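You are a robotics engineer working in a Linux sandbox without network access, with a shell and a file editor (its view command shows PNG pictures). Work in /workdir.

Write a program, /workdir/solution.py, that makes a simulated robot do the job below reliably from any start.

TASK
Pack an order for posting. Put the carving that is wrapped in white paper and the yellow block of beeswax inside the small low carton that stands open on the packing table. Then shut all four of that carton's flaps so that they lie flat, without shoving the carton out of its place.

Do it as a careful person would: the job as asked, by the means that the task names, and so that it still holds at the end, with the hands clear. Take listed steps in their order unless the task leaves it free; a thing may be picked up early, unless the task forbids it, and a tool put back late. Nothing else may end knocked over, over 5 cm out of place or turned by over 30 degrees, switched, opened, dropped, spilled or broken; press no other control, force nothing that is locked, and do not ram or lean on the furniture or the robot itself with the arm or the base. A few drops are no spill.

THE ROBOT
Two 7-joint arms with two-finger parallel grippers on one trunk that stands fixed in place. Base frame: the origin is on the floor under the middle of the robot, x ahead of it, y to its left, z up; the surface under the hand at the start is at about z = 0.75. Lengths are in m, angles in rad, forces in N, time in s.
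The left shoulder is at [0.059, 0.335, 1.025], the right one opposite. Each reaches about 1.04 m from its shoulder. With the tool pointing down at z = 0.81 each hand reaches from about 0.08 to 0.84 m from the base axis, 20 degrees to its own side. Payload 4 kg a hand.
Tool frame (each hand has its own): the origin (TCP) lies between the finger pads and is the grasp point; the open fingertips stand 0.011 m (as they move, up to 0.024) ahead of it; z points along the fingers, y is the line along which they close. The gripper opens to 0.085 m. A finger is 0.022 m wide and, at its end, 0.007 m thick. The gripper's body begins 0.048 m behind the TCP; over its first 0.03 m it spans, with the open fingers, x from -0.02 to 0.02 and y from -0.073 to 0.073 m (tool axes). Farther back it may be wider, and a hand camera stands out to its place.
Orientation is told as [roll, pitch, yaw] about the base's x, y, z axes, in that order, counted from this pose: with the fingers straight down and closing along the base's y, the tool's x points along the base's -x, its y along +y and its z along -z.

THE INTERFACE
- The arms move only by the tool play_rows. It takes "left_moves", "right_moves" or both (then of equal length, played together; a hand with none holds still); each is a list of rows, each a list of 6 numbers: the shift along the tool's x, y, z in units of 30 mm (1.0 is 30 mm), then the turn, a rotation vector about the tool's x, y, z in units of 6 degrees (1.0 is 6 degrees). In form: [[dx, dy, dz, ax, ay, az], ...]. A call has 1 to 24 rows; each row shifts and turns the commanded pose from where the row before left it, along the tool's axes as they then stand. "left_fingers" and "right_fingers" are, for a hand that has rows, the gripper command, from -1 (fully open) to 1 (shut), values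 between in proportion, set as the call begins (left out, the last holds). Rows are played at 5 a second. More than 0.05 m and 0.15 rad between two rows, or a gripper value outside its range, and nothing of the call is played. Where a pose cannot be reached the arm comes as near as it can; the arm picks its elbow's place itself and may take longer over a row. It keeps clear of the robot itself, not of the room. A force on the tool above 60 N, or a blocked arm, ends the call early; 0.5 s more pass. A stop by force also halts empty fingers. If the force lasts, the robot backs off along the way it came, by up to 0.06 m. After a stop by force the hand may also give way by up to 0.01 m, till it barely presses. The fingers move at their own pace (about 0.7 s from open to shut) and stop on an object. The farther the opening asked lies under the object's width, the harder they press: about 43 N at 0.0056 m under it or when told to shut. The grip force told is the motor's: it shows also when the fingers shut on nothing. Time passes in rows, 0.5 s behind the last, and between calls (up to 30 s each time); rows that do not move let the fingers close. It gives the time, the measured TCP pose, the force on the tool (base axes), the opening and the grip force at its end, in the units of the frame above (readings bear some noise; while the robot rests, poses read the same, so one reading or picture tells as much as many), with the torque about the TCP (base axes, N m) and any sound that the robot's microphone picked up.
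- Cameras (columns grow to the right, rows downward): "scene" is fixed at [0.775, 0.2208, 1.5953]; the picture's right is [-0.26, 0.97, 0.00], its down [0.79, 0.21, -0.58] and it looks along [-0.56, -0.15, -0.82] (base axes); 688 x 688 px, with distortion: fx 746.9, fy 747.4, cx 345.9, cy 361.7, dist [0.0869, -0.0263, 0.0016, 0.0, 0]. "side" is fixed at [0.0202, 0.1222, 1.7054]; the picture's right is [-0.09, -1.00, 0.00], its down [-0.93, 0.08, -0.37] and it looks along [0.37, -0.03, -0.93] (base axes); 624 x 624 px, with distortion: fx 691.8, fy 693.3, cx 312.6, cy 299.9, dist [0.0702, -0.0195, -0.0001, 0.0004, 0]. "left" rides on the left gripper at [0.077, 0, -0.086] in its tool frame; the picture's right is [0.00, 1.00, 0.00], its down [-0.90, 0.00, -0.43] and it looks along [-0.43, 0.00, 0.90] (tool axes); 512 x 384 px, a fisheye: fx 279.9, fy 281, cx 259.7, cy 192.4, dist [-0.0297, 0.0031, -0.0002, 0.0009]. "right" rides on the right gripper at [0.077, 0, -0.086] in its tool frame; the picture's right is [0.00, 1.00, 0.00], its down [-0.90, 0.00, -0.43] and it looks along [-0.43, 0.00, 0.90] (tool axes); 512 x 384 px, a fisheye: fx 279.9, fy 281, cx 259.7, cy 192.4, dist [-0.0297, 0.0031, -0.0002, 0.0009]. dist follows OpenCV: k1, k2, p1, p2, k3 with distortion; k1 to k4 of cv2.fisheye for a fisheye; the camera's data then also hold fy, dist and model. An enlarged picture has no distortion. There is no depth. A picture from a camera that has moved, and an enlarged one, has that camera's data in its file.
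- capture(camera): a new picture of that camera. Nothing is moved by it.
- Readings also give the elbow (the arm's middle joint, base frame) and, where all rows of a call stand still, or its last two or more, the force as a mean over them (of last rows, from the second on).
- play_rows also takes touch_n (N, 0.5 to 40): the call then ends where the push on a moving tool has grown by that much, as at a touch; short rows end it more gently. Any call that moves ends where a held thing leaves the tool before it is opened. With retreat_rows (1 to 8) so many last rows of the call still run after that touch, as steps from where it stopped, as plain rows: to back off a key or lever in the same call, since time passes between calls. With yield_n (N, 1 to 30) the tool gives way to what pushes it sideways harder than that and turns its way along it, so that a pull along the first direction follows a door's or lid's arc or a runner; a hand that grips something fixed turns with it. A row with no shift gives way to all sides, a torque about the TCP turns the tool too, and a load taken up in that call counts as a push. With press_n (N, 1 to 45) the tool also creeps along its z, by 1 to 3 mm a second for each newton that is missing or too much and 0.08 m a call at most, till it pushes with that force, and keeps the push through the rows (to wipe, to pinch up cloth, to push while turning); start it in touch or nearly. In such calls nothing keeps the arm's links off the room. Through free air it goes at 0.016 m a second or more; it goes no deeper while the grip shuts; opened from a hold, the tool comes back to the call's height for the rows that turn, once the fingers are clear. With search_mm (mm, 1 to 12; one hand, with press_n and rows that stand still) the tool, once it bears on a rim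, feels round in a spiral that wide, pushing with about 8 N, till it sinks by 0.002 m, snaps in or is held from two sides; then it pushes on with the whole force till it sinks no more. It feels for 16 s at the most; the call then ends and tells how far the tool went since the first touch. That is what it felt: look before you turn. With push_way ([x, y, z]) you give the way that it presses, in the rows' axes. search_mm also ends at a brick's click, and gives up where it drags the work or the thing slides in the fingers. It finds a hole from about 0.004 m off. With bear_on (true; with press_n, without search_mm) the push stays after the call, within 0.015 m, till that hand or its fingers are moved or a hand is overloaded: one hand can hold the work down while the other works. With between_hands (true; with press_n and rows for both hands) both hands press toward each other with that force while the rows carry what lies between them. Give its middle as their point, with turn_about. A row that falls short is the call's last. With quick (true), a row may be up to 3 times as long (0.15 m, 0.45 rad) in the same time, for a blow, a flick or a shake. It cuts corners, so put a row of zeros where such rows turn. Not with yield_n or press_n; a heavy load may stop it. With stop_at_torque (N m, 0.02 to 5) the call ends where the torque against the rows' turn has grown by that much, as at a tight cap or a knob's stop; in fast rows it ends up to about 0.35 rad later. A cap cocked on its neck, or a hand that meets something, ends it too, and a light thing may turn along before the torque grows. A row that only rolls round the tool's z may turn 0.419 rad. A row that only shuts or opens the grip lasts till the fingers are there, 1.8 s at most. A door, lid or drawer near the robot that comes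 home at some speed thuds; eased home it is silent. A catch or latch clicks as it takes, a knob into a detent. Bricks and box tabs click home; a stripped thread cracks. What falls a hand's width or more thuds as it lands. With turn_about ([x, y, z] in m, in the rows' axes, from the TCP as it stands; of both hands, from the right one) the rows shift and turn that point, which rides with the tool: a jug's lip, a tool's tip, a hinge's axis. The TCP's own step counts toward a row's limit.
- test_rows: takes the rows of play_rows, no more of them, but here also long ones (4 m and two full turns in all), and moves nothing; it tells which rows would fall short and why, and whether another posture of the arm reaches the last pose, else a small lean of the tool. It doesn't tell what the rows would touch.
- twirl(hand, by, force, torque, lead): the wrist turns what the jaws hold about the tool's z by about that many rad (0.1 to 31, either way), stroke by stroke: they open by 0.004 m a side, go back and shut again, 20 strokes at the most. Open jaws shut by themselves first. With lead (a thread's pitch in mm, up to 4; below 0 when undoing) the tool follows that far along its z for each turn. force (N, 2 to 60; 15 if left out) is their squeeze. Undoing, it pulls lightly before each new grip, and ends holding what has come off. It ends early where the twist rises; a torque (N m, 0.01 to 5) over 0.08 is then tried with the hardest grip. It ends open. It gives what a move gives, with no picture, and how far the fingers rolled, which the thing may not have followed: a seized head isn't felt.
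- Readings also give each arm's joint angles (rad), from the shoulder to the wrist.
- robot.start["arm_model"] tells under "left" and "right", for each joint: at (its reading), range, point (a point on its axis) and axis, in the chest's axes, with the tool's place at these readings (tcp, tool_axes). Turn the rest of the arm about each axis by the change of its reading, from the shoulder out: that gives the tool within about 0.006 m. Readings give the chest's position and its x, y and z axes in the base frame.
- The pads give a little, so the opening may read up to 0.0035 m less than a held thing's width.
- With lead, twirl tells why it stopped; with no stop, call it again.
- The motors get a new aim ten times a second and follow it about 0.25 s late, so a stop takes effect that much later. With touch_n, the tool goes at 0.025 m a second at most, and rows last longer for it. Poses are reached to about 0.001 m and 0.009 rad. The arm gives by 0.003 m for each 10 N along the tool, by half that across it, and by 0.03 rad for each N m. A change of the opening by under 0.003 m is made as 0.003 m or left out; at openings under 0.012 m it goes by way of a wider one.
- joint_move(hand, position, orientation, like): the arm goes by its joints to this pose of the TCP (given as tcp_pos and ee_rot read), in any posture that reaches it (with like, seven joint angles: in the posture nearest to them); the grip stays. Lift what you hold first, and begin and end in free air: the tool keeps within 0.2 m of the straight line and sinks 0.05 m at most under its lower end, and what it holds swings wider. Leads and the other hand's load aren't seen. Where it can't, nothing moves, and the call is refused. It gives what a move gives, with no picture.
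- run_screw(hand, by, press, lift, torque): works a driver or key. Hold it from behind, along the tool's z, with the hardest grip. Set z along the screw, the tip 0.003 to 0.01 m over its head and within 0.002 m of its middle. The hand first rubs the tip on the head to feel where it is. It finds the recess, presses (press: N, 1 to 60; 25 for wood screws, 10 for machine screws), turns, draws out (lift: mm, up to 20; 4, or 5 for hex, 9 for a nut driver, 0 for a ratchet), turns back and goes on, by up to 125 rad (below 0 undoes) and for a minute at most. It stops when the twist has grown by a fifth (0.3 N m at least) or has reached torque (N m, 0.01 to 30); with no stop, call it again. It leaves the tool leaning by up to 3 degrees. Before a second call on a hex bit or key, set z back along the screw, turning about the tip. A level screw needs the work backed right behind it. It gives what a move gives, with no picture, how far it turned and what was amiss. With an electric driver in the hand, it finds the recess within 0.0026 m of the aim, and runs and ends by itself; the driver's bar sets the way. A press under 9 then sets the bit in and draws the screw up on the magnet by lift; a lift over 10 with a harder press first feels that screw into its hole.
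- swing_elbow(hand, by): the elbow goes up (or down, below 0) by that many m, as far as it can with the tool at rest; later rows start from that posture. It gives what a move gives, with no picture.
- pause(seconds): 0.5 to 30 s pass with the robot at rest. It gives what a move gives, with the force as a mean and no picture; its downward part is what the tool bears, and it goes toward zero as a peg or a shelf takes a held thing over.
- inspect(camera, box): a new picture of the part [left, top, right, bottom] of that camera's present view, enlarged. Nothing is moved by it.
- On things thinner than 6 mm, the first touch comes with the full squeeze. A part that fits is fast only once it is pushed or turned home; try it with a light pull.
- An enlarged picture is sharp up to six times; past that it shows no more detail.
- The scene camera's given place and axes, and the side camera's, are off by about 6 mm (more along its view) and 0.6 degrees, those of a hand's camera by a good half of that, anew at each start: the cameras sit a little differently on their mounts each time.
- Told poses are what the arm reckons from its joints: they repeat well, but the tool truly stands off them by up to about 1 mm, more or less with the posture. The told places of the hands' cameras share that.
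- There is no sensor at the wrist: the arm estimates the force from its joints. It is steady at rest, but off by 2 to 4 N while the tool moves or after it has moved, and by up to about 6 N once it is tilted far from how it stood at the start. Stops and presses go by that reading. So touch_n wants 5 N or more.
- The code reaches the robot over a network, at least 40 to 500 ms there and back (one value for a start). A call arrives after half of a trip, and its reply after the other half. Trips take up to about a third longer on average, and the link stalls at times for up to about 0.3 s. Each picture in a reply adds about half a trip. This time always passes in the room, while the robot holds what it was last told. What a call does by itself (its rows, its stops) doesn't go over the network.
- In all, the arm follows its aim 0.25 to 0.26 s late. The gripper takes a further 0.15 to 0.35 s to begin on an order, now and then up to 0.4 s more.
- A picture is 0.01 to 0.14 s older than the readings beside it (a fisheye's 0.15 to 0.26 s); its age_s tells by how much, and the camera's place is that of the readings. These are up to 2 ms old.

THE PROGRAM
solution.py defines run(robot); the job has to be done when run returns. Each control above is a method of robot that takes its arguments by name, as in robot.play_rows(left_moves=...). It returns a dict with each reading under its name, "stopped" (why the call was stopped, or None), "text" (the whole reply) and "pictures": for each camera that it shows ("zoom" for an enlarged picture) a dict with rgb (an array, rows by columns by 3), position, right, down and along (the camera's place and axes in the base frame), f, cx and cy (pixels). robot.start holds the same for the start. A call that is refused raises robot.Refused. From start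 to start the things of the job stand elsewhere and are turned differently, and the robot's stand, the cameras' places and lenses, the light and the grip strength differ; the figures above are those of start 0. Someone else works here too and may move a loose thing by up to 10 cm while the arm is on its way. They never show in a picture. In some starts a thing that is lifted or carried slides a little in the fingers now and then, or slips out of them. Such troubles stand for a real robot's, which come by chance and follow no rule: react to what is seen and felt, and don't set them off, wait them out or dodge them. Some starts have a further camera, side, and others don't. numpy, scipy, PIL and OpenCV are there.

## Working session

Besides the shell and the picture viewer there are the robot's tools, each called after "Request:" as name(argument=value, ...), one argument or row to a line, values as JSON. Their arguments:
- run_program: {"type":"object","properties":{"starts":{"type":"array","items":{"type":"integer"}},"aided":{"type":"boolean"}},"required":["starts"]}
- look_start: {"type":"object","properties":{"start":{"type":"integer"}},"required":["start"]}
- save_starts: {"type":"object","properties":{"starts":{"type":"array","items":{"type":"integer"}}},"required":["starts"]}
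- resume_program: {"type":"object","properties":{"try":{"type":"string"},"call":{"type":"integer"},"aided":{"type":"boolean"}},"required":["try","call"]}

Start 0 reads:
t: 0.0
left_tcp_pos: [0.4766, 0.2614, 1.0572]
left_ee_rot: [0.0, 0.0, 0.0]
left_force: [0.0, 0.0, 0.0]
left_moment: [0.0, 0.0, 0.0]
left_width: 0.0851
left_gripper_force: 0.1
left_joint angles: [-0.143, 0.305, -0.417, 1.487, 0.124, 1.375, 2.861]
left_elbow: [0.1819, 0.3531, 1.427]
right_tcp_pos: [0.4447, -0.1185, 1.0835]
right_ee_rot: [0.0, 0.0, -0.002]
right_force: [0.0, 0.0, 0.0]
right_moment: [0.0, 0.0, 0.0]
right_width: 0.0851
right_gripper_force: 0.1
right_joint angles: [0.143, 0.353, -0.529, 1.358, 0.176, 1.478, 2.478]
right_elbow: [0.202, -0.316, 1.421]
chest position: [0.0, -0.0001, 1.0247]
chest axes: [[1.0, 0.0, 0.0], [0.0, 1.0, 0.0], [0.0, 0.0, 1.0]]
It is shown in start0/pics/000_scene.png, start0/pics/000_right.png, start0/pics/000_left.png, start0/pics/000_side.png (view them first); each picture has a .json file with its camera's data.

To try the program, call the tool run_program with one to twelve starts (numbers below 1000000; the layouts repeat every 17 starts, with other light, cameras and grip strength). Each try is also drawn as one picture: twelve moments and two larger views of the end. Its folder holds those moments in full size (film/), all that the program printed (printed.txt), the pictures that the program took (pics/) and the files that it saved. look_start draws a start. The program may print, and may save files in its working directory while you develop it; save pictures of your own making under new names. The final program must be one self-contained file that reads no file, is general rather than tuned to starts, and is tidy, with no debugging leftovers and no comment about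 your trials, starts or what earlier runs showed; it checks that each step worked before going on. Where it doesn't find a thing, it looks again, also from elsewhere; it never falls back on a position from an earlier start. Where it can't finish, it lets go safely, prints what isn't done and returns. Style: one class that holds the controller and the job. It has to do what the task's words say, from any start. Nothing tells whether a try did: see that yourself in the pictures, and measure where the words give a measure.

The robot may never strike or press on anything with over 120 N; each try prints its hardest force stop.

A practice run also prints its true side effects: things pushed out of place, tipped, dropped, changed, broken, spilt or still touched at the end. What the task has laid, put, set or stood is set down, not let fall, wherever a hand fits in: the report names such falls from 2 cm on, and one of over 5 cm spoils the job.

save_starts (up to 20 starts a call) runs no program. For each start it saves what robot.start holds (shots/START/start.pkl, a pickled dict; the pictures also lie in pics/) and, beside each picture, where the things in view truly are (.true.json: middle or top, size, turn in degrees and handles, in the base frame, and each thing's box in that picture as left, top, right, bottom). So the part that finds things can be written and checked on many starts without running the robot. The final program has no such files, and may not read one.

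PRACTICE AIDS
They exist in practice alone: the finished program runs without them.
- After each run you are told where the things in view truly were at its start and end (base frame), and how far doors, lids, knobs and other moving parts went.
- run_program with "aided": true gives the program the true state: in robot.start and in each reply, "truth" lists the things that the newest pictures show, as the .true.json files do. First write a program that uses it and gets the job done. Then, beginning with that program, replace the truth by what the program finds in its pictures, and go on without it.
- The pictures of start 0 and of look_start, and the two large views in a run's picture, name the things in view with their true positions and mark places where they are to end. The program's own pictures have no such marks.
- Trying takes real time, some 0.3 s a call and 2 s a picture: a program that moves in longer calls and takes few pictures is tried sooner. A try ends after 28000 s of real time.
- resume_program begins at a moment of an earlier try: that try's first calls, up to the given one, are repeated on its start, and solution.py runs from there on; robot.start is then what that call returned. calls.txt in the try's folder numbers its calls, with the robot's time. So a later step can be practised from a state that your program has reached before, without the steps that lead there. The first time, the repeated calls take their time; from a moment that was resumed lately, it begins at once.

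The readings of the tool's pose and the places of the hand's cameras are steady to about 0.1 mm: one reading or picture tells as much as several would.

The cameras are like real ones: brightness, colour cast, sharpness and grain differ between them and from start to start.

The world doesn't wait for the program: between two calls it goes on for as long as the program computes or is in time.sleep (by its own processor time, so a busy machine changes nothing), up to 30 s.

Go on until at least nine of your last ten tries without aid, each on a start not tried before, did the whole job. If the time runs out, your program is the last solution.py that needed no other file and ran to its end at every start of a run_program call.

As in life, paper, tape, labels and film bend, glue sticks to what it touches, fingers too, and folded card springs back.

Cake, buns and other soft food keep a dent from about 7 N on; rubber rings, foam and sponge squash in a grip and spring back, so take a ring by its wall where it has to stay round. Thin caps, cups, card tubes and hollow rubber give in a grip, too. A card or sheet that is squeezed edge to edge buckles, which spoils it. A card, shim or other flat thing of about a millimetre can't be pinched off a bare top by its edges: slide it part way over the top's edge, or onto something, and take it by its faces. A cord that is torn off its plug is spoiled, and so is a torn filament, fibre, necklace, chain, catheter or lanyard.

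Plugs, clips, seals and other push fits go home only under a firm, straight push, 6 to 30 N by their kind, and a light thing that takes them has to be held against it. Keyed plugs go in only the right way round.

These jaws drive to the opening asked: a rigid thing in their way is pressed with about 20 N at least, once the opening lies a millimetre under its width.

```bash
cd /workdir; ls -laR . | head -50; cat start0/pics/*.json; nproc; python3 -c "import cv2, scipy, numpy; print(cv2.__version__, scipy.__version__, numpy.__version__)"; pip list 2>/dev/null | head -50
```

```text
.:
total 16
drwxr-xr-x  4 agent agent 4096 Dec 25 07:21 .
drwxr-xr-x 22 root  root  4096 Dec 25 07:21 ..
drwxr-xr-x  2 agent agent 4096 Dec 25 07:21 pics
drwxr-xr-x  3 agent agent 4096 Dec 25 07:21 start0

./pics:
total 8
drwxr-xr-x 2 agent agent 4096 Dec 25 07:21 .
drwxr-xr-x 4 agent agent 4096 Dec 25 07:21 ..

./start0:
total 12
drwxr-xr-x 3 agent agent 4096 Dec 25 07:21 .
drwxr-xr-x 4 agent agent 4096 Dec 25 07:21 ..
drwxr-xr-x 2 agent agent 4096 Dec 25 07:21 pics

./start0/pics:
total 1744
drwxr-xr-x 2 agent agent   4096 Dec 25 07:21 .
drwxr-xr-x 3 agent agent   4096 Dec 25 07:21 ..
-rw-r--r-- 1 agent agent    273 Jan  1  1970 000_left.json
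-rw-r--r-- 1 agent agent 249939 Jan  1  1970 000_left.png
-rw-r--r-- 1 agent agent    273 Jan  1  1970 000_right.json
-rw-r--r-- 1 agent agent 309285 Jan  1  1970 000_right.png
-rw-r--r-- 1 agent agent    270 Jan  1  1970 000_scene.json
-rw-r--r-- 1 agent agent 587382 Jan  1  1970 000_scene.png
-rw-r--r-- 1 agent agent    277 Jan  1  1970 000_side.json
-rw-r--r-- 1 agent agent 603944 Jan  1  1970 000_side.png
{"position": [0.3989, 0.2609, 1.1437], "right": [0.0005, 1.0, -0.0011], "down": [0.9027, 0.0001, 0.4302], "along": [0.4302, -0.0012, -0.9027], "f": 279.9, "cx": 259.7, "cy": 192.4, "fy": 281.0, "dist": [-0.0297, 0.0031, -0.0002, 0.0009], "model": "fisheye", "age_s": 0.201}{"position": [0.367, -0.1169, 1.1696], "right": [0.0023, 1.0, -0.0004], "down": [0.9026, -0.002, 0.4304], "along": [0.4304, -0.0014, -0.9026], "f": 279.9, "cx": 259.7, "cy": 192.4, "fy": 281.0, "dist": [-0.0297, 0.0031, -0.0002, 0.0009], "model": "fisheye", "age_s": 0.201}{"position": [0.775, 0.2208, 1.5953], "right": [-0.2556, 0.9668, 0.0], "down": [0.7882, 0.2084, -0.579], "along": [-0.5598, -0.148, -0.8153], "f": 746.9, "cx": 345.9, "cy": 361.7, "fy": 747.4, "dist": [0.0869, -0.0263, 0.0016, 0.0, 0], "model": "radial", "age_s": 0.129}{"position": [0.0202, 0.1222, 1.7054], "right": [-0.0894, -0.996, 0.0], "down": [-0.9266, 0.0831, -0.3668], "along": [0.3654, -0.0328, -0.9303], "f": 691.8, "cx": 312.6, "cy": 299.9, "fy": 693.3, "dist": [0.0702, -0.0195, -0.0001, 0.0004, 0], "model": "radial", "age_s": 0.125}2
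4.12.0 1.16.1 2.3.5
```

View /workdir/start0/pics/000_scene.png

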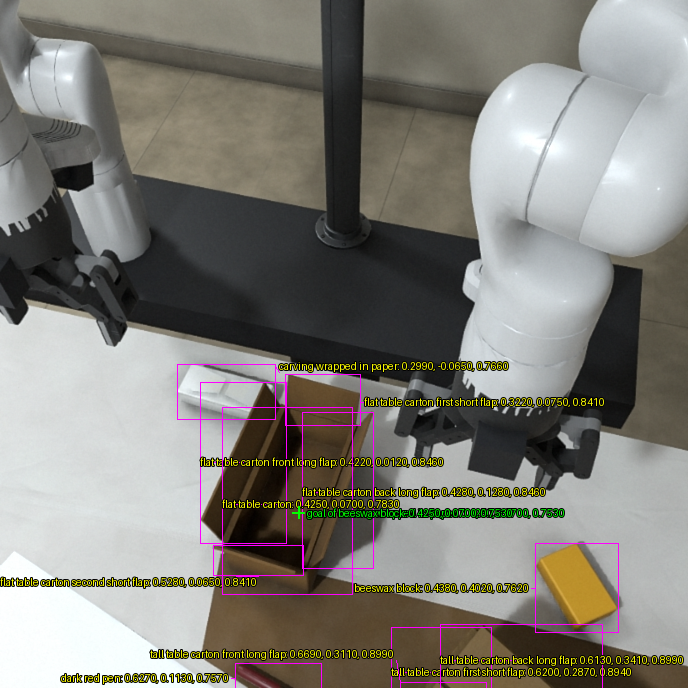

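View /workdir/start0/pics/000_side.png

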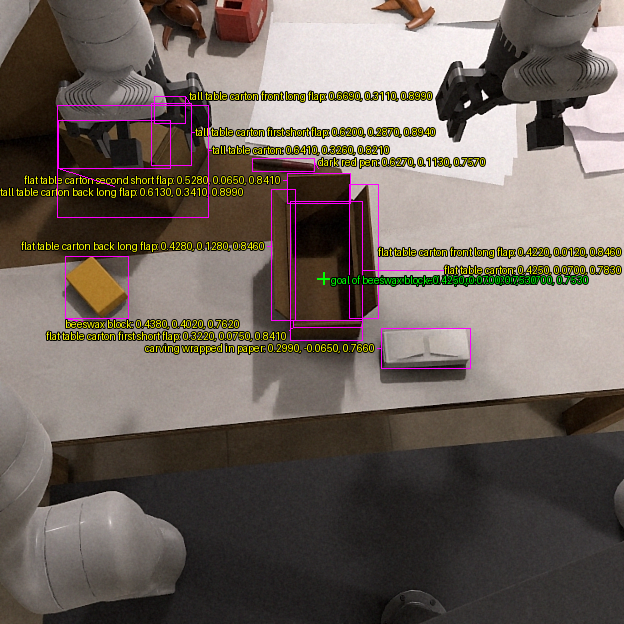

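View /workdir/start0/pics/000_left.png

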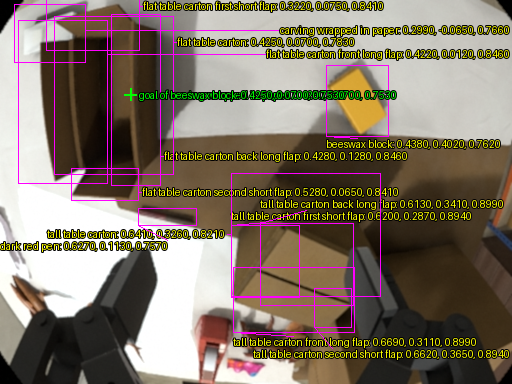

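View /workdir/start0/pics/000_right.png

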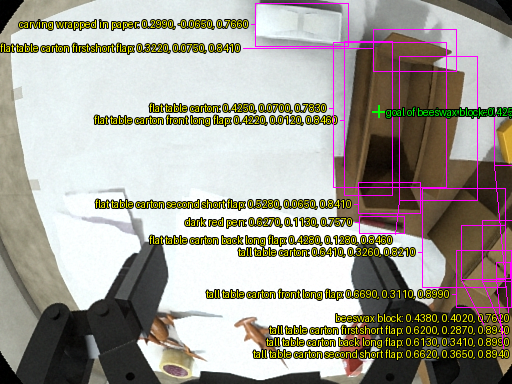

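Request:
save_starts(
  starts=[0,1,2,3,4,5,6,7,8,9,10,11,12,13,14,15,16],
)

```text
shots/0: start.pkl, pics/000_scene.true.json, pics/000_right.true.json, pics/000_left.true.json, pics/000_side.true.json
shots/1: start.pkl, pics/000_scene.true.json, pics/000_right.true.json, pics/000_left.true.json, pics/000_side.true.json
shots/2: start.pkl, pics/000_scene.true.json, pics/000_right.true.json, pics/000_left.true.json, pics/000_side.true.json
shots/3: start.pkl, pics/000_scene.true.json, pics/000_right.true.json, pics/000_left.true.json, pics/000_side.true.json
shots/4: start.pkl, pics/000_scene.true.json, pics/000_right.true.json, pics/000_left.true.json, pics/000_side.true.json
shots/5: start.pkl, pics/000_scene.true.json, pics/000_right.true.json, pics/000_left.true.json, pics/000_side.true.json
shots/6: start.pkl, pics/000_scene.true.json, pics/000_right.true.json, pics/000_left.true.json, pics/000_side.true.json
shots/7: start.pkl, pics/000_scene.true.json, pics/000_right.true.json, pics/000_left.true.json, pics/000_side.true.json
shots/8: start.pkl, pics/000_scene.true.json, pics/000_right.true.json, pics/000_left.true.json, pics/000_side.true.json
shots/9: start.pkl, pics/000_scene.true.json, pics/000_right.true.json, pics/000_left.true.json, pics/000_side.true.json
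shots/10: start.pkl, pics/000_scene.true.json, pics/000_right.true.json, pics/000_left.true.json, pics/000_side.true.json
shots/11: start.pkl, pics/000_scene.true.json, pics/000_right.true.json, pics/000_left.true.json, pics/000_side.true.json
shots/12: start.pkl, pics/000_scene.true.json, pics/000_right.true.json, pics/000_left.true.json, pics/000_side.true.json
shots/13: start.pkl, pics/000_scene.true.json, pics/000_right.true.json, pics/000_left.true.json, pics/000_side.true.json
shots/14: start.pkl, pics/000_scene.true.json, pics/000_right.true.json, pics/000_left.true.json, pics/000_side.true.json
shots/15: start.pkl, pics/000_scene.true.json, pics/000_right.true.json, pics/000_left.true.json, pics/000_side.true.json
shots/16: start.pkl, pics/000_scene.true.json, pics/000_right.true.json, pics/000_left.true.json, pics/000_side.true.json
```

```bash
cd /workdir; ls -R shots/0; cat shots/0/pics/000_scene.true.json; echo; python3 -c "
import pickle
s=pickle.load(open('shots/0/start.pkl','rb'))
for k,v in s.items():
    if k=='pictures':
        for c,p in v.items(): print(c,{a:(b.shape if a=='rgb' else b) for a,b in p.items()})
    else: print(k,':',v)
"
```

```text
shots/0:
pics
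start.pkl

shots/0/pics:
000_left.json
000_left.png
000_left.true.json
000_right.json
000_right.png
000_right.true.json
000_scene.json
000_scene.png
000_scene.true.json
000_side.json
000_side.png
000_side.true.json
{"time_s": 0.0, "things": [{"name": "carving wrapped in paper", "centre": [0.299, -0.065, 0.766], "size": [0.12, 0.05, 0.032], "yaw": 88.0, "tilt": 0, "foot_top_z": [0.75, 0.782], "box": [177, 364, 275, 419]}, {"name": "flat table carton", "top": [0.425, 0.07, 0.753], "size": [0.18, 0.09], "yaw": -3.0}, {"name": "beeswax block", "centre": [0.438, 0.402, 0.762], "size": [0.08, 0.05, 0.025], "yaw": 38.0, "tilt": 0, "foot_top_z": [0.75, 0.775], "box": [535, 543, 618, 632]}, {"name": "flat table carton first short flap", "centre": [0.322, 0.075, 0.841], "handles": [[0.316, 0.075, 0.856]], "moves": "turns", "axis": [-0.05, -1.0, 0.0], "pivot": [0.33, 0.075, 0.818], "now": 110.0, "shut_open": [0.0, 110.0], "box": [285, 374, 360, 425]}, {"name": "flat table carton second short flap", "centre": [0.528, 0.065, 0.841], "handles": [[0.534, 0.065, 0.856]], "moves": "turns", "axis": [0.05, 1.0, 0.0], "pivot": [0.52, 0.065, 0.818], "now": 110.0, "shut_open": [0.0, 110.0], "box": [213, 545, 303, 575]}, {"name": "flat table carton front long flap", "centre": [0.422, 0.012, 0.846], "handles": [[0.422, 0.006, 0.861]], "moves": "turns", "axis": [1.0, -0.05, 0.0], "pivot": [0.423, 0.02, 0.823], "now": 110.0, "shut_open": [0.0, 110.0], "box": [200, 382, 286, 543]}, {"name": "flat table carton back long flap", "centre": [0.428, 0.128, 0.846], "handles": [[0.428, 0.134, 0.861]], "moves": "turns", "axis": [-1.0, 0.05, 0.0], "pivot": [0.427, 0.12, 0.823], "now": 110.0, "shut_open": [0.0, 110.0], "box": [302, 412, 373, 568]}, {"name": "tall table carton first short flap", "centre": [0.62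, 0.287, 0.894], "handles": [[0.63, 0.306, 0.894]], "moves": "turns", "axis": [0.88, -0.48, 0.0], "pivot": [0.605, 0.26, 0.894], "now": -0.0, "shut_open": [0.0, 110.0], "box": [391, 627, 491, 729]}, {"name": "tall table carton back long flap", "centre": [0.613, 0.341, 0.899], "handles": [[0.632, 0.331, 0.899]], "moves": "turns", "axis": [-0.48, -0.88, 0.0], "pivot": [0.586, 0.356, 0.899], "now": -0.0, "shut_open": [0.0, 110.0], "box": [440, 624, 602, 731]}, {"name": "tall table carton front long flap", "centre": [0.669, 0.311, 0.899], "handles": [[0.65, 0.321, 0.899]], "moves": "turns", "axis": [0.48, 0.88, 0.0], "pivot": [0.696, 0.296, 0.899], "now": -0.0, "shut_open": [0.0, 110.0], "box": [400, 682, 486, 729]}, {"name": "tall table carton second short flap", "centre": [0.662, 0.365, 0.894], "handles": [[0.652, 0.346, 0.894]], "moves": "turns", "axis": [-0.88, 0.48, 0.0], "pivot": [0.677, 0.392, 0.894], "now": -0.0, "shut_open": [0.0, 110.0]}, {"name": "tall table carton", "centre": [0.641, 0.326, 0.821], "size": [0.15, 0.125, 0.142], "yaw": 61.0, "tilt": 0, "foot_top_z": [0.75, 0.892]}, {"name": "flat table carton", "centre": [0.425, 0.07, 0.783], "size": [0.19, 0.1, 0.066], "yaw": -3.0, "tilt": 0, "foot_top_z": [0.75, 0.816], "box": [222, 407, 352, 594]}, {"name": "dark red pen", "centre": [0.627, 0.113, 0.757], "size": [0.1, 0.012, 0.013], "yaw": 78.0, "tilt": 9, "foot_top_z": [0.749, 0.764], "box": [235, 663, 321, 717]}]}
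stopped : None
text : t: 0.0
left_tcp_pos: [0.4766, 0.2614, 1.0572]
left_ee_rot: [0.0, 0.0, 0.0]
left_force: [0.0, 0.0, 0.0]
left_moment: [0.0, 0.0, 0.0]
left_width: 0.0851
left_gripper_force: 0.1
left_joint angles: [-0.143, 0.305, -0.417, 1.487, 0.124, 1.375, 2.861]
left_elbow: [0.1819, 0.3531, 1.427]
right_tcp_pos: [0.4447, -0.1185, 1.0835]
right_ee_rot: [0.0, 0.0, -0.002]
right_force: [0.0, 0.0, 0.0]
right_moment: [0.0, 0.0, 0.0]
right_width: 0.0851
right_gripper_force: 0.1
right_joint angles: [0.143, 0.353, -0.529, 1.358, 0.176, 1.478, 2.478]
right_elbow: [0.202, -0.316, 1.421]
chest position: [0.0, -0.0001, 1.0247]
chest axes: [[1.0, 0.0, 0.0], [0.0, 1.0, 0.0], [0.0, 0.0, 1.0]]
t : 0.0
left_tcp_pos : [0.4766, 0.2614, 1.0572]
left_ee_rot : [0.0, 0.0, 0.0]
left_force : [0.0, 0.0, 0.0]
left_moment : [0.0, 0.0, 0.0]
left_width : 0.0851
left_gripper_force : 0.1
left_joint angles : [-0.143, 0.305, -0.417, 1.487, 0.124, 1.375, 2.861]
left_elbow : [0.1819, 0.3531, 1.427]
right_tcp_pos : [0.4447, -0.1185, 1.0835]
right_ee_rot : [0.0, 0.0, -0.002]
right_force : [0.0, 0.0, 0.0]
right_moment : [0.0, 0.0, 0.0]
right_width : 0.0851
right_gripper_force : 0.1
right_joint angles : [0.143, 0.353, -0.529, 1.358, 0.176, 1.478, 2.478]
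right_elbow : [0.202, -0.316, 1.421]
chest position : [0.0, -0.0001, 1.0247]
chest axes : [[1.0, 0.0, 0.0], [0.0, 1.0, 0.0], [0.0, 0.0, 1.0]]
scene {'position': array([0.775 , 0.2208, 1.5953]), 'right': array([-0.2556,  0.9668,  0.    ]), 'down': array([ 0.7882,  0.2084, -0.579 ]), 'along': array([-0.5598, -0.148 , -0.8153]), 'f': 746.9, 'cx': 345.9, 'cy': 361.7, 'fy': 747.4, 'dist': array([ 0.0869, -0.0263,  0.0016,  0.    ,  0.    ]), 'model': 'radial', 'age_s': 0.129, 'rgb': (688, 688, 3)}
right {'position': array([ 0.367 , -0.1169,  1.1696]), 'right': array([ 2.3e-03,  1.0e+00, -4.0e-04]), 'down': array([ 0.9026, -0.002 ,  0.4304]), 'along': array([ 0.4304, -0.0014, -0.9026]), 'f': 279.9, 'cx': 259.7, 'cy': 192.4, 'fy': 281.0, 'dist': array([-0.0297,  0.0031, -0.0002,  0.0009]), 'model': 'fisheye', 'age_s': 0.201, 'rgb': (384, 512, 3)}
left {'position': array([0.3989, 0.2609, 1.1437]), 'right': array([ 5.0e-04,  1.0e+00, -1.1e-03]), 'down': array([9.027e-01, 1.000e-04, 4.302e-01]), 'along': array([ 0.4302, -0.0012, -0.9027]), 'f': 279.9, 'cx': 259.7, 'cy': 192.4, 'fy': 281.0, 'dist': array([-0.0297,  0.0031, -0.0002,  0.0009]), 'model': 'fisheye', 'age_s': 0.201, 'rgb': (384, 512, 3)}
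side {'position': array([0.0202, 0.1222, 1.7054]), 'right': array([-0.0894, -0.996 ,  0.    ]), 'down': array([-0.9266,  0.0831, -0.3668]), 'along': array([ 0.3654, -0.0328, -0.9303]), 'f': 691.8, 'cx': 312.6, 'cy': 299.9, 'fy': 693.3, 'dist': array([ 0.0702, -0.0195, -0.0001,  0.0004,  0.    ]), 'model': 'radial', 'age_s': 0.125, 'rgb': (624, 624, 3)}
arm_model : {'left': {'at': [-0.14224, 0.30508, -0.41661, 1.48667, 0.12427, 1.37549, 2.86025], 'range': [[-3.05433, 3.05433], [-2.19911, 2.19911], [-3.05433, 3.05433], [0.03491, 2.53073], [-3.05433, 3.05433], [-2.04204, 2.04204], [-3.05433, 3.05433]], 'point': [[0.06, 0.33, -0.1284], [0.0592, 0.3353, 0.0], [0.1209, 0.3506, 0.2007], [0.1819, 0.3534, 0.4021], [0.3767, 0.2906, 0.3625], [0.4765, 0.2616, 0.342], [0.4765, 0.2614, 0.1745]], 'axis': [[0.0, 0.0, -1.0], [-0.1418, 0.9899, 0.0], [0.2974, 0.0426, 0.9538], [0.2523, 0.96, -0.1216], [0.9425, -0.2723, -0.1937], [0.2775, 0.9607, 0.0001], [0.0003, 0.0, -1.0]], 'slides': [False, False, False, False, False, False, False], 'tcp': [0.4766, 0.2614, 0.0325], 'tool_axes': [[-1.0, -0.0001, -0.0003], [-0.0001, 1.0, 0.0], [0.0003, 0.0, -1.0]]}, 'right': {'at': [0.14294, 0.35221, -0.52866, 1.35734, 0.17575, 1.47777, 2.47889], 'range': [[-3.05433, 3.05433], [-2.19911, 2.19911], [-3.05433, 3.05433], [0.03491, 2.53073], [-3.05433, 3.05433], [-2.04204, 2.04204], [-3.05433, 3.05433]], 'point': [[0.06, -0.33, -0.1284], [0.0608, -0.3353, 0.0], [0.1335, -0.3313, 0.1975], [0.2015, -0.3159, 0.3961], [0.3616, -0.1835, 0.3779], [0.4448, -0.1187, 0.3682], [0.4448, -0.1185, 0.2007]], 'axis': [[0.0, 0.0, 1.0], [-0.1425, 0.9898, 0.0], [-0.3414, -0.0492, -0.9386], [-0.5916, 0.7872, 0.1739], [-0.7861, -0.6111, 0.0922], [-0.6138, 0.7895, -0.0001], [-0.0006, -0.0004, 1.0]], 'slides': [False, False, False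, False, False, False, False], 'tcp': [0.4449, -0.1184, 0.0587], 'tool_axes': [[-1.0, 0.0019, -0.0006], [0.0019, 1.0, 0.0004], [0.0006, 0.0004, -1.0]]}}
```

```bash
cd /workdir; mkdir -p dev; cat > dev/summ.py <<'E'
import pickle,json,glob,sys
import numpy as np
from PIL import Image
for i in map(int,sys.argv[1:]):
    s=pickle.load(open(f'shots/{i}/start.pkl','rb'))
    th={}
    for f in glob.glob(f'shots/{i}/pics/*.true.json'):
        for t in json.load(open(f))['things']:
            th[t['name']+('_top' if 'top' in t else '')]=t
    print('==',i,'L',s['left_tcp_pos'],s['left_ee_rot'],'R',s['right_tcp_pos'],s['right_ee_rot'],[k for k in s if k in('scene','side')], np.round(s['scene']['position'],2),s['scene']['rgb'].shape, s['chest position'])
    for k,t in sorted(th.items()):
        if 'flap' in k and 'tall' in k: continue
        if 'flap' in k: print('   ',k,t['centre'],t['pivot'],t['now'])
        else: print('   ',k,t.get('centre',t.get('top')),t.get('size'),t.get('yaw'))
E
python3 dev/summ.py $(seq 0 16)
```

```text
Traceback (most recent call last):
  File "/workdir/dev/summ.py", line 10, in <module>
    print('==',i,'L',s['left_tcp_pos'],s['left_ee_rot'],'R',s['right_tcp_pos'],s['right_ee_rot'],[k for k in s if k in('scene','side')], np.round(s['scene']['position'],2),s['scene']['rgb'].shape, s['chest position'])
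                                                                                                                                                  ~^^^^^^^^^
KeyError: 'scene'
```

```bash
cd /workdir; cat > dev/mont.py <<'E'
import pickle,sys
import numpy as np, cv2
cam=sys.argv[1]; out=sys.argv[2]; ids=list(map(int,sys.argv[3:]))
ims=[]
for i in ids:
    s=pickle.load(open(f'shots/{i}/start.pkl','rb'))
    if cam not in s: continue
    im=s[cam]['rgb'][:,:,::-1].copy()
    im=cv2.resize(im,(512,int(512*im.shape[0]/im.shape[1])),interpolation=cv2.INTER_AREA)
    cv2.putText(im,str(i),(5,25),0,0.9,(0,0,255),2)
    ims.append(im)
h=max(i.shape[0] for i in ims)
ims=[np.pad(i,((0,h-i.shape[0]),(0,0),(0,0))) for i in ims]
while len(ims)%3: ims.append(np.zeros_like(ims[0]))
cv2.imwrite(out,np.vstack([np.hstack(ims[k:k+3]) for k in range(0,len(ims),3)]))
E
python3 dev/mont.py scene dev/m1.png $(seq 0 8); python3 dev/mont.py scene dev/m2.png $(seq 9 16); python3 dev/mont.py side dev/m3.png $(seq 0 8)
```

```text
Traceback (most recent call last):
  File "/workdir/dev/mont.py", line 12, in <module>
    h=max(i.shape[0] for i in ims)
ValueError: max() iterable argument is empty
Traceback (most recent call last):
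  File "/workdir/dev/mont.py", line 12, in <module>
    h=max(i.shape[0] for i in ims)
ValueError: max() iterable argument is empty
Traceback (most recent call last):
  File "/workdir/dev/mont.py", line 12, in <module>
    h=max(i.shape[0] for i in ims)
ValueError: max() iterable argument is empty
```

```bash
cd /workdir; sed -i "s/s\['scene'\]/s['pictures']['scene']/g; s/\[k for k in s if k in('scene','side')\]/list(s['pictures'])/" dev/summ.py; sed -i "s/s=pickle.load(open(f'shots\/{i}\/start.pkl','rb'))/s=pickle.load(open(f'shots\/{i}\/start.pkl','rb'))['pictures']/" dev/mont.py; python3 dev/summ.py $(seq 0 16);python3 dev/mont.py scene dev/m1.png $(seq 0 8); python3 dev/mont.py scene dev/m2.png $(seq 9 16); python3 dev/mont.py side dev/m3.png $(seq 0 8)
```

```text
== 0 L [0.4766, 0.2614, 1.0572] [0.0, 0.0, 0.0] R [0.4447, -0.1185, 1.0835] [0.0, 0.0, -0.002] ['scene', 'right', 'left', 'side'] [0.78 0.22 1.6 ] (688, 688, 3) [0.0, -0.0001, 1.0247]
    beeswax block [0.438, 0.402, 0.762] [0.08, 0.05, 0.025] 38.0
    carving wrapped in paper [0.299, -0.065, 0.766] [0.12, 0.05, 0.032] 88.0
    dark red pen [0.627, 0.113, 0.757] [0.1, 0.012, 0.013] 78.0
    flat table carton [0.425, 0.07, 0.783] [0.19, 0.1, 0.066] -3.0
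    flat table carton back long flap [0.428, 0.128, 0.846] [0.427, 0.12, 0.823] 110.0
    flat table carton first short flap [0.322, 0.075, 0.841] [0.33, 0.075, 0.818] 110.0
    flat table carton front long flap [0.422, 0.012, 0.846] [0.423, 0.02, 0.823] 110.0
    flat table carton second short flap [0.528, 0.065, 0.841] [0.52, 0.065, 0.818] 110.0
    flat table carton_top [0.425, 0.07, 0.753] [0.18, 0.09] -3.0
    tall table carton [0.641, 0.326, 0.821] [0.15, 0.125, 0.142] 61.0
== 1 L [0.5091, 0.3722, 1.0357] [0.0, 0.0, 0.0] R [0.4676, -0.5754, 1.0451] [0.0, -0.002, 0.0] ['scene', 'right', 'left', 'side'] [1.1  0.54 1.92] (688, 688, 3) [-0.0, -0.0001, 1.0251]
    beeswax block [0.434, 0.475, 0.762] [0.08, 0.05, 0.025] -44.0
    carving wrapped in paper [0.57, -0.169, 0.766] [0.12, 0.05, 0.032] 82.0
    dark red pen [0.677, 0.163, 0.757] [0.1, 0.012, 0.013] 78.0
    flat table carton [0.427, 0.085, 0.783] [0.19, 0.1, 0.066] -13.0
    flat table carton back long flap [0.44, 0.142, 0.846] [0.438, 0.134, 0.823] 110.0
    flat table carton first short flap [0.326, 0.108, 0.841] [0.334, 0.106, 0.818] 110.0
    flat table carton front long flap [0.414, 0.028, 0.846] [0.416, 0.036, 0.823] 110.0
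    flat table carton second short flap [0.528, 0.062, 0.841] [0.52, 0.064, 0.818] 110.0
    flat table carton_top [0.427, 0.085, 0.753] [0.18, 0.09] -13.0
    pale pink wrapping sheet [0.732, -0.38, 0.755] None None
    tall table carton [0.691, 0.376, 0.821] [0.15, 0.125, 0.142] 61.0
== 2 L [0.4316, 0.1589, 1.1126] [0.0, 0.0, 0.0] R [0.5075, -0.1945, 1.0357] [0.0, -0.002, 0.0] ['scene', 'right', 'left', 'side'] [ 1.18 -0.01  1.82] (688, 688, 3) [0.0001, 0.0001, 1.0248]
    beeswax block [0.442, 0.383, 0.762] [0.08, 0.05, 0.025] 148.0
    carving wrapped in paper [0.521, -0.233, 0.766] [0.12, 0.05, 0.032] -91.0
    dark red pen [0.627, 0.163, 0.757] [0.1, 0.012, 0.013] 78.0
    flat table carton [0.37, -0.005, 0.783] [0.19, 0.1, 0.066] -22.0
    flat table carton back long flap [0.391, 0.049, 0.846] [0.388, 0.041, 0.823] 110.0
    flat table carton first short flap [0.274, 0.033, 0.841] [0.282, 0.03, 0.818] 110.0
    flat table carton front long flap [0.349, -0.059, 0.846] [0.352, -0.051, 0.823] 110.0
    flat table carton second short flap [0.466, -0.043, 0.841] [0.458, -0.04, 0.818] 110.0
    flat table carton_top [0.37, -0.005, 0.753] [0.18, 0.09] -22.0
    pale pink wrapping sheet [0.704, -0.411, 0.764] None None
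    white wrapping sheet [0.747, -0.019, 0.751] None None
== 3 L [0.4391, 0.1356, 1.0635] [0.0, 0.0, 0.0] R [0.4781, -0.2587, 1.0786] [0.0, 0.0, 0.0] ['scene', 'right', 'left', 'side'] [0.79 0.12 1.6 ] (688, 688, 3) [0.0, 0.0001, 1.0248]
    beeswax block [0.309, 0.285, 0.762] [0.08, 0.05, 0.025] 106.0
    carving wrapped in paper [0.366, -0.318, 0.766] [0.12, 0.05, 0.032] 16.0
    dark red pen [0.677, 0.113, 0.757] [0.1, 0.012, 0.013] 78.0
    flat table carton [0.407, -0.064, 0.783] [0.19, 0.1, 0.066] -146.0
    flat table carton back long flap [0.44, -0.112, 0.846] [0.435, -0.105, 0.823] 110.0
    flat table carton first short flap [0.492, -0.006, 0.841] [0.486, -0.01, 0.818] 110.0
    flat table carton front long flap [0.374, -0.016, 0.846] [0.379, -0.022, 0.823] 110.0
    flat table carton second short flap [0.322, -0.122, 0.841] [0.328, -0.117, 0.818] 110.0
    flat table carton_top [0.407, -0.064, 0.753] [0.18, 0.09] -146.0
    pale pink wrapping sheet [0.732, -0.43, 0.755] None None
    tall table carton [0.691, 0.326, 0.821] [0.15, 0.125, 0.142] 62.0
== 4 L [0.4092, 0.2095, 1.135] [-0.001, -0.004, 0.002] R [0.4168, -0.1949, 1.0798] [0.002, -0.002, 0.002] ['scene', 'right', 'left', 'side'] [ 0.89 -0.23  1.6 ] (688, 688, 3) [0.0001, -0.0, 1.0249]
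    beeswax block [0.498, 0.187, 0.762] [0.08, 0.05, 0.025] 156.0
    carving wrapped in paper [0.447, -0.455, 0.766] [0.12, 0.05, 0.032] -9.0
    flat table carton [0.418, 0.026, 0.783] [0.19, 0.1, 0.066] 8.0
    flat table carton back long flap [0.41, 0.084, 0.846] [0.411, 0.076, 0.823] 110.0
    flat table carton first short flap [0.316, 0.013, 0.841] [0.324, 0.014, 0.818] 110.0
    flat table carton front long flap [0.426, -0.032, 0.846] [0.425, -0.023, 0.823] 110.0
    flat table carton second short flap [0.52, 0.04, 0.841] [0.512, 0.039, 0.818] 110.0
    flat table carton_top [0.418, 0.026, 0.753] [0.18, 0.09] 8.0
    tall table carton [0.691, 0.276, 0.821] [0.15, 0.125, 0.142] 62.0
== 5 L [0.4708, 0.5872, 1.035] [0.002, -0.002, 0.0] R [0.3749, 0.0287, 1.0925] [-0.001, 0.0, 0.0] ['scene', 'right', 'left', 'side'] [0.91 0.62 1.98] (688, 688, 3) [-0.0001, 0.0001, 1.0248]
    beeswax block [0.416, 0.416, 0.762] [0.08, 0.05, 0.025] -38.0
    carving wrapped in paper [0.45, -0.268, 0.766] [0.12, 0.05, 0.032] -17.0
    flat table carton [0.403, 0.198, 0.783] [0.19, 0.1, 0.066] -74.0
    flat table carton back long flap [0.459, 0.214, 0.846] [0.451, 0.212, 0.823] 110.0
    flat table carton first short flap [0.374, 0.297, 0.841] [0.376, 0.289, 0.818] 110.0
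    flat table carton front long flap [0.347, 0.182, 0.846] [0.355, 0.184, 0.823] 110.0
    flat table carton second short flap [0.432, 0.099, 0.841] [0.43, 0.107, 0.818] 110.0
    flat table carton_top [0.403, 0.198, 0.753] [0.18, 0.09] -74.0
    tall table carton [0.691, 0.326, 0.821] [0.15, 0.125, 0.142] 61.0
== 6 L [0.4842, 0.2464, 1.0282] [0.0, 0.0, 0.0] R [0.4503, -0.0942, 1.1031] [0.0, 0.0, 0.0] ['scene', 'right', 'left', 'side'] [ 0.71 -0.39  1.5 ] (688, 688, 3) [0.0, 0.0, 1.0249]
    beeswax block [0.523, 0.226, 0.762] [0.08, 0.05, 0.025] -85.0
    carving wrapped in paper [0.452, -0.187, 0.766] [0.12, 0.05, 0.032] -96.0
    dark red pen [0.677, 0.113, 0.757] [0.1, 0.012, 0.013] 78.0
    flat table carton [0.433, 0.053, 0.783] [0.19, 0.1, 0.066] -73.0
    flat table carton back long flap [0.489, 0.07, 0.846] [0.481, 0.068, 0.823] 110.0
    flat table carton first short flap [0.403, 0.152, 0.841] [0.405, 0.144, 0.818] 110.0
    flat table carton front long flap [0.377, 0.036, 0.846] [0.385, 0.038, 0.823] 110.0
    flat table carton second short flap [0.463, -0.046, 0.841] [0.461, -0.038, 0.818] 110.0
    flat table carton_top [0.433, 0.053, 0.753] [0.18, 0.09] -73.0
    tall table carton [0.691, 0.326, 0.821] [0.15, 0.125, 0.142] 61.0
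== 7 L [0.4903, 0.234, 1.0636] [-0.002, -0.002, 0.0] R [0.4175, -0.1936, 1.1122] [0.002, 0.0, -0.002] ['scene', 'right', 'left', 'side'] [-0.07  0.38  1.6 ] (688, 688, 3) [0.0, 0.0, 1.0248]
    beeswax block [0.43, 0.238, 0.762] [0.08, 0.05, 0.025] -97.0
    carving wrapped in paper [0.444, -0.294, 0.766] [0.12, 0.05, 0.032] -72.0
    dark red pen [0.677, 0.163, 0.757] [0.1, 0.012, 0.013] 78.0
    flat table carton [0.363, 0.021, 0.783] [0.19, 0.1, 0.066] 153.0
    flat table carton back long flap [0.336, -0.031, 0.846] [0.34, -0.023, 0.823] 110.0
    flat table carton first short flap [0.455, -0.026, 0.841] [0.447, -0.022, 0.818] 110.0
    flat table carton front long flap [0.39, 0.073, 0.846] [0.386, 0.066, 0.823] 110.0
    flat table carton second short flap [0.271, 0.068, 0.841] [0.279, 0.065, 0.818] 110.0
    flat table carton_top [0.363, 0.021, 0.753] [0.18, 0.09] 153.0
    tall table carton [0.691, 0.376, 0.821] [0.15, 0.125, 0.142] 62.0
== 8 L [0.4228, 0.181, 1.0678] [0.0, 0.0, 0.0] R [0.4179, -0.1907, 1.0774] [0.002, 0.0, 0.002] ['scene', 'right', 'left', 'side'] [1.06 0.16 1.35] (688, 688, 3) [0.0001, 0.0, 1.0247]
    beeswax block [0.272, 0.368, 0.762] [0.08, 0.05, 0.025] -67.0
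    carving wrapped in paper [0.423, -0.27, 0.766] [0.12, 0.05, 0.032] 0.0
    dark red pen [0.627, 0.113, 0.757] [0.1, 0.012, 0.013] 78.0
    flat table carton [0.405, -0.035, 0.783] [0.19, 0.1, 0.066] -99.0
    flat table carton back long flap [0.463, -0.044, 0.846] [0.454, -0.042, 0.823] 110.0
    flat table carton first short flap [0.421, 0.067, 0.841] [0.419, 0.059, 0.818] 110.0
    flat table carton front long flap [0.347, -0.026, 0.846] [0.356, -0.027, 0.823] 110.0
    flat table carton second short flap [0.389, -0.137, 0.841] [0.391, -0.129, 0.818] 110.0
    flat table carton_top [0.405, -0.035, 0.753] [0.18, 0.09] -99.0
    tall table carton [0.641, 0.326, 0.821] [0.15, 0.125, 0.142] 62.0
== 9 L [0.4434, 0.1214, 1.1255] [-0.002, 0.0, -0.001] R [0.5183, -0.422, 1.0574] [0.0, 0.0, 0.0] ['scene', 'right', 'left', 'side'] [0.87 0.03 1.63] (688, 688, 3) [-0.0001, 0.0001, 1.0248]
    beeswax block [0.364, 0.305, 0.762] [0.08, 0.05, 0.025] 124.0
    carving wrapped in paper [0.396, -0.323, 0.766] [0.12, 0.05, 0.032] 27.0
    dark red pen [0.677, 0.113, 0.757] [0.1, 0.012, 0.013] 78.0
    flat table carton [0.373, -0.079, 0.783] [0.19, 0.1, 0.066] -14.0
    flat table carton back long flap [0.387, -0.022, 0.846] [0.385, -0.03, 0.823] 110.0
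    flat table carton first short flap [0.273, -0.054, 0.841] [0.281, -0.056, 0.818] 110.0
    flat table carton front long flap [0.359, -0.135, 0.846] [0.361, -0.127, 0.823] 110.0
    flat table carton second short flap [0.473, -0.104, 0.841] [0.465, -0.102, 0.818] 110.0
    flat table carton_top [0.373, -0.079, 0.753] [0.18, 0.09] -14.0
    pale pink wrapping sheet [0.816, -0.462, 0.753] None None
== 10 L [0.4484, 0.1028, 1.0994] [0.0, 0.0, 0.0] R [0.4543, -0.3003, 1.0541] [0.0, -0.002, -0.004] ['scene', 'right', 'left', 'side'] [ 1.17 -0.23  1.81] (688, 688, 3) [-0.0, -0.0001, 1.0249]
    beeswax block [0.308, 0.333, 0.762] [0.08, 0.05, 0.025] 73.0
    carving wrapped in paper [0.516, -0.259, 0.766] [0.12, 0.05, 0.032] 53.0
    dark red pen [0.677, 0.163, 0.757] [0.1, 0.012, 0.013] 78.0
    flat table carton [0.368, -0.104, 0.783] [0.19, 0.1, 0.066] -90.0
    flat table carton back long flap [0.426, -0.104, 0.846] [0.418, -0.104, 0.823] 110.0
    flat table carton first short flap [0.367, -0.001, 0.841] [0.368, -0.009, 0.818] 110.0
    flat table carton front long flap [0.31, -0.104, 0.846] [0.318, -0.104, 0.823] 110.0
    flat table carton second short flap [0.369, -0.207, 0.841] [0.369, -0.199, 0.818] 110.0
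    flat table carton_top [0.368, -0.104, 0.753] [0.18, 0.09] -90.0
    pale pink wrapping sheet [0.754, -0.41, 0.764] None None
== 11 L [0.3732, 0.0436, 1.1365] [-0.003, 0.002, 0.0] R [0.436, -0.3251, 1.069] [0.0, -0.002, 0.0] ['scene', 'right', 'left', 'side'] [0.55 0.67 1.42] (688, 688, 3) [-0.0, 0.0002, 1.0248]
    beeswax block [0.299, 0.259, 0.762] [0.08, 0.05, 0.025] -85.0
    carving wrapped in paper [0.546, -0.357, 0.766] [0.12, 0.05, 0.032] -99.0
    flat table carton [0.497, -0.128, 0.783] [0.19, 0.1, 0.066] -32.0
    flat table carton back long flap [0.528, -0.079, 0.846] [0.524, -0.085, 0.823] 110.0
    flat table carton first short flap [0.41, -0.073, 0.841] [0.417, -0.077, 0.818] 110.0
    flat table carton front long flap [0.466, -0.177, 0.846] [0.47, -0.17, 0.823] 110.0
    flat table carton second short flap [0.584, -0.183, 0.841] [0.577, -0.178, 0.818] 110.0
    flat table carton_top [0.497, -0.128, 0.753] [0.18, 0.09] -32.0
    pale pink wrapping sheet [0.732, -0.43, 0.755] None None
== 12 L [0.3763, 0.0004, 1.0448] [0.0, 0.0, 0.0] R [0.5326, -0.4526, 1.0279] [0.0, -0.002, 0.002] ['scene', 'right', 'left', 'side'] [0.83 0.31 1.57] (688, 688, 3) [-0.0, 0.0001, 1.0247]
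    beeswax block [0.373, 0.266, 0.762] [0.08, 0.05, 0.025] -165.0
    carving wrapped in paper [0.404, -0.303, 0.766] [0.12, 0.05, 0.032] 22.0
    flat table carton [0.575, -0.206, 0.783] [0.19, 0.1, 0.066] -75.0
    flat table carton back long flap [0.631, -0.191, 0.846] [0.623, -0.193, 0.823] 110.0
    flat table carton first short flap [0.549, -0.106, 0.841] [0.551, -0.114, 0.818] 110.0
    flat table carton front long flap [0.519, -0.22, 0.846] [0.527, -0.218, 0.823] 110.0
    flat table carton second short flap [0.601, -0.306, 0.841] [0.599, -0.298, 0.818] 110.0
    flat table carton_top [0.575, -0.206, 0.753] [0.18, 0.09] -75.0
    pale pink wrapping sheet [0.866, -0.462, 0.753] None None
== 13 L [0.4437, 0.1209, 1.0685] [0.0, 0.0, 0.0] R [0.4678, -0.2774, 1.091] [0.0, -0.002, 0.0] ['scene', 'right', 'left', 'side'] [0.84 0.38 1.68] (688, 688, 3) [-0.0001, 0.0, 1.0247]
    beeswax block [0.591, 0.366, 0.762] [0.08, 0.05, 0.025] -61.0
    carving wrapped in paper [0.534, -0.461, 0.766] [0.12, 0.05, 0.032] -124.0
    dark red pen [0.727, 0.113, 0.757] [0.1, 0.012, 0.013] 78.0
    flat table carton [0.554, -0.144, 0.783] [0.19, 0.1, 0.066] 90.0
    flat table carton back long flap [0.496, -0.144, 0.846] [0.504, -0.144, 0.823] 110.0
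    flat table carton first short flap [0.554, -0.247, 0.841] [0.554, -0.239, 0.818] 110.0
    flat table carton front long flap [0.612, -0.144, 0.846] [0.604, -0.144, 0.823] 110.0
    flat table carton second short flap [0.554, -0.041, 0.841] [0.554, -0.049, 0.818] 110.0
    flat table carton_top [0.554, -0.144, 0.753] [0.18, 0.09] 90.0
    tall table carton [0.741, 0.326, 0.821] [0.15, 0.125, 0.142] 62.0
== 14 L [0.4048, 0.2176, 1.1196] [-0.002, 0.0, 0.0] R [0.3737, -0.0503, 1.0613] [-0.002, -0.002, -0.002] ['scene', 'right', 'left', 'side'] [1.03 0.12 1.51] (688, 688, 3) [0.0, -0.0, 1.0249]
    beeswax block [0.41, 0.464, 0.762] [0.08, 0.05, 0.025] -94.0
    carving wrapped in paper [0.509, -0.16, 0.766] [0.12, 0.05, 0.032] -47.0
    flat table carton [0.414, 0.066, 0.783] [0.19, 0.1, 0.066] 4.0
    flat table carton back long flap [0.41, 0.124, 0.846] [0.41, 0.116, 0.823] 110.0
    flat table carton first short flap [0.311, 0.058, 0.841] [0.319, 0.059, 0.818] 110.0
    flat table carton front long flap [0.418, 0.008, 0.846] [0.418, 0.016, 0.823] 110.0
    flat table carton second short flap [0.517, 0.074, 0.841] [0.509, 0.073, 0.818] 110.0
    flat table carton_top [0.414, 0.066, 0.753] [0.18, 0.09] 4.0
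== 15 L [0.5435, -0.0085, 1.0631] [0.0, -0.002, 0.002] R [0.4321, -0.33, 1.1244] [0.0, -0.001, 0.0] ['scene', 'right', 'left', 'side'] [ 0.83 -0.37  1.44] (688, 688, 3) [-0.0001, 0.0001, 1.0248]
    beeswax block [0.359, 0.081, 0.762] [0.08, 0.05, 0.025] 11.0
    carving wrapped in paper [0.389, -0.315, 0.766] [0.12, 0.05, 0.032] -161.0
    dark red pen [0.677, 0.063, 0.757] [0.1, 0.012, 0.013] 78.0
    flat table carton [0.331, -0.122, 0.783] [0.19, 0.1, 0.066] 95.0
    flat table carton back long flap [0.273, -0.127, 0.846] [0.281, -0.126, 0.823] 110.0
    flat table carton first short flap [0.34, -0.225, 0.841] [0.339, -0.217, 0.818] 110.0
    flat table carton front long flap [0.389, -0.117, 0.846] [0.381, -0.118, 0.823] 110.0
    flat table carton second short flap [0.322, -0.019, 0.841] [0.323, -0.027, 0.818] 110.0
    flat table carton_top [0.331, -0.122, 0.753] [0.18, 0.09] 95.0
    tall table carton [0.691, 0.276, 0.821] [0.15, 0.125, 0.142] 62.0
    white wrapping sheet [0.806, -0.128, 0.751] None None
== 16 L [0.4198, 0.1877, 1.0927] [0.0, -0.002, 0.002] R [0.4947, -0.2243, 1.0386] [0.0, 0.0, 0.002] ['scene', 'right', 'left', 'side'] [0.85 0.13 1.5 ] (688, 688, 3) [-0.0, -0.0002, 1.0248]
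    beeswax block [0.36, 0.253, 0.762] [0.08, 0.05, 0.025] 173.0
    carving wrapped in paper [0.365, -0.29, 0.766] [0.12, 0.05, 0.032] 128.0
    flat table carton [0.4, 0.033, 0.783] [0.19, 0.1, 0.066] 22.0
    flat table carton back long flap [0.379, 0.087, 0.846] [0.382, 0.08, 0.823] 110.0
    flat table carton first short flap [0.304, -0.005, 0.841] [0.312, -0.002, 0.818] 110.0
    flat table carton front long flap [0.421, -0.021, 0.846] [0.418, -0.013, 0.823] 110.0
    flat table carton second short flap [0.496, 0.071, 0.841] [0.488, 0.068, 0.818] 110.0
    flat table carton_top [0.4, 0.033, 0.753] [0.18, 0.09] 22.0
    tall table carton [0.641, 0.276, 0.821] [0.15, 0.125, 0.142] 62.0
    white wrapping sheet [0.765, -0.122, 0.75] None None
```

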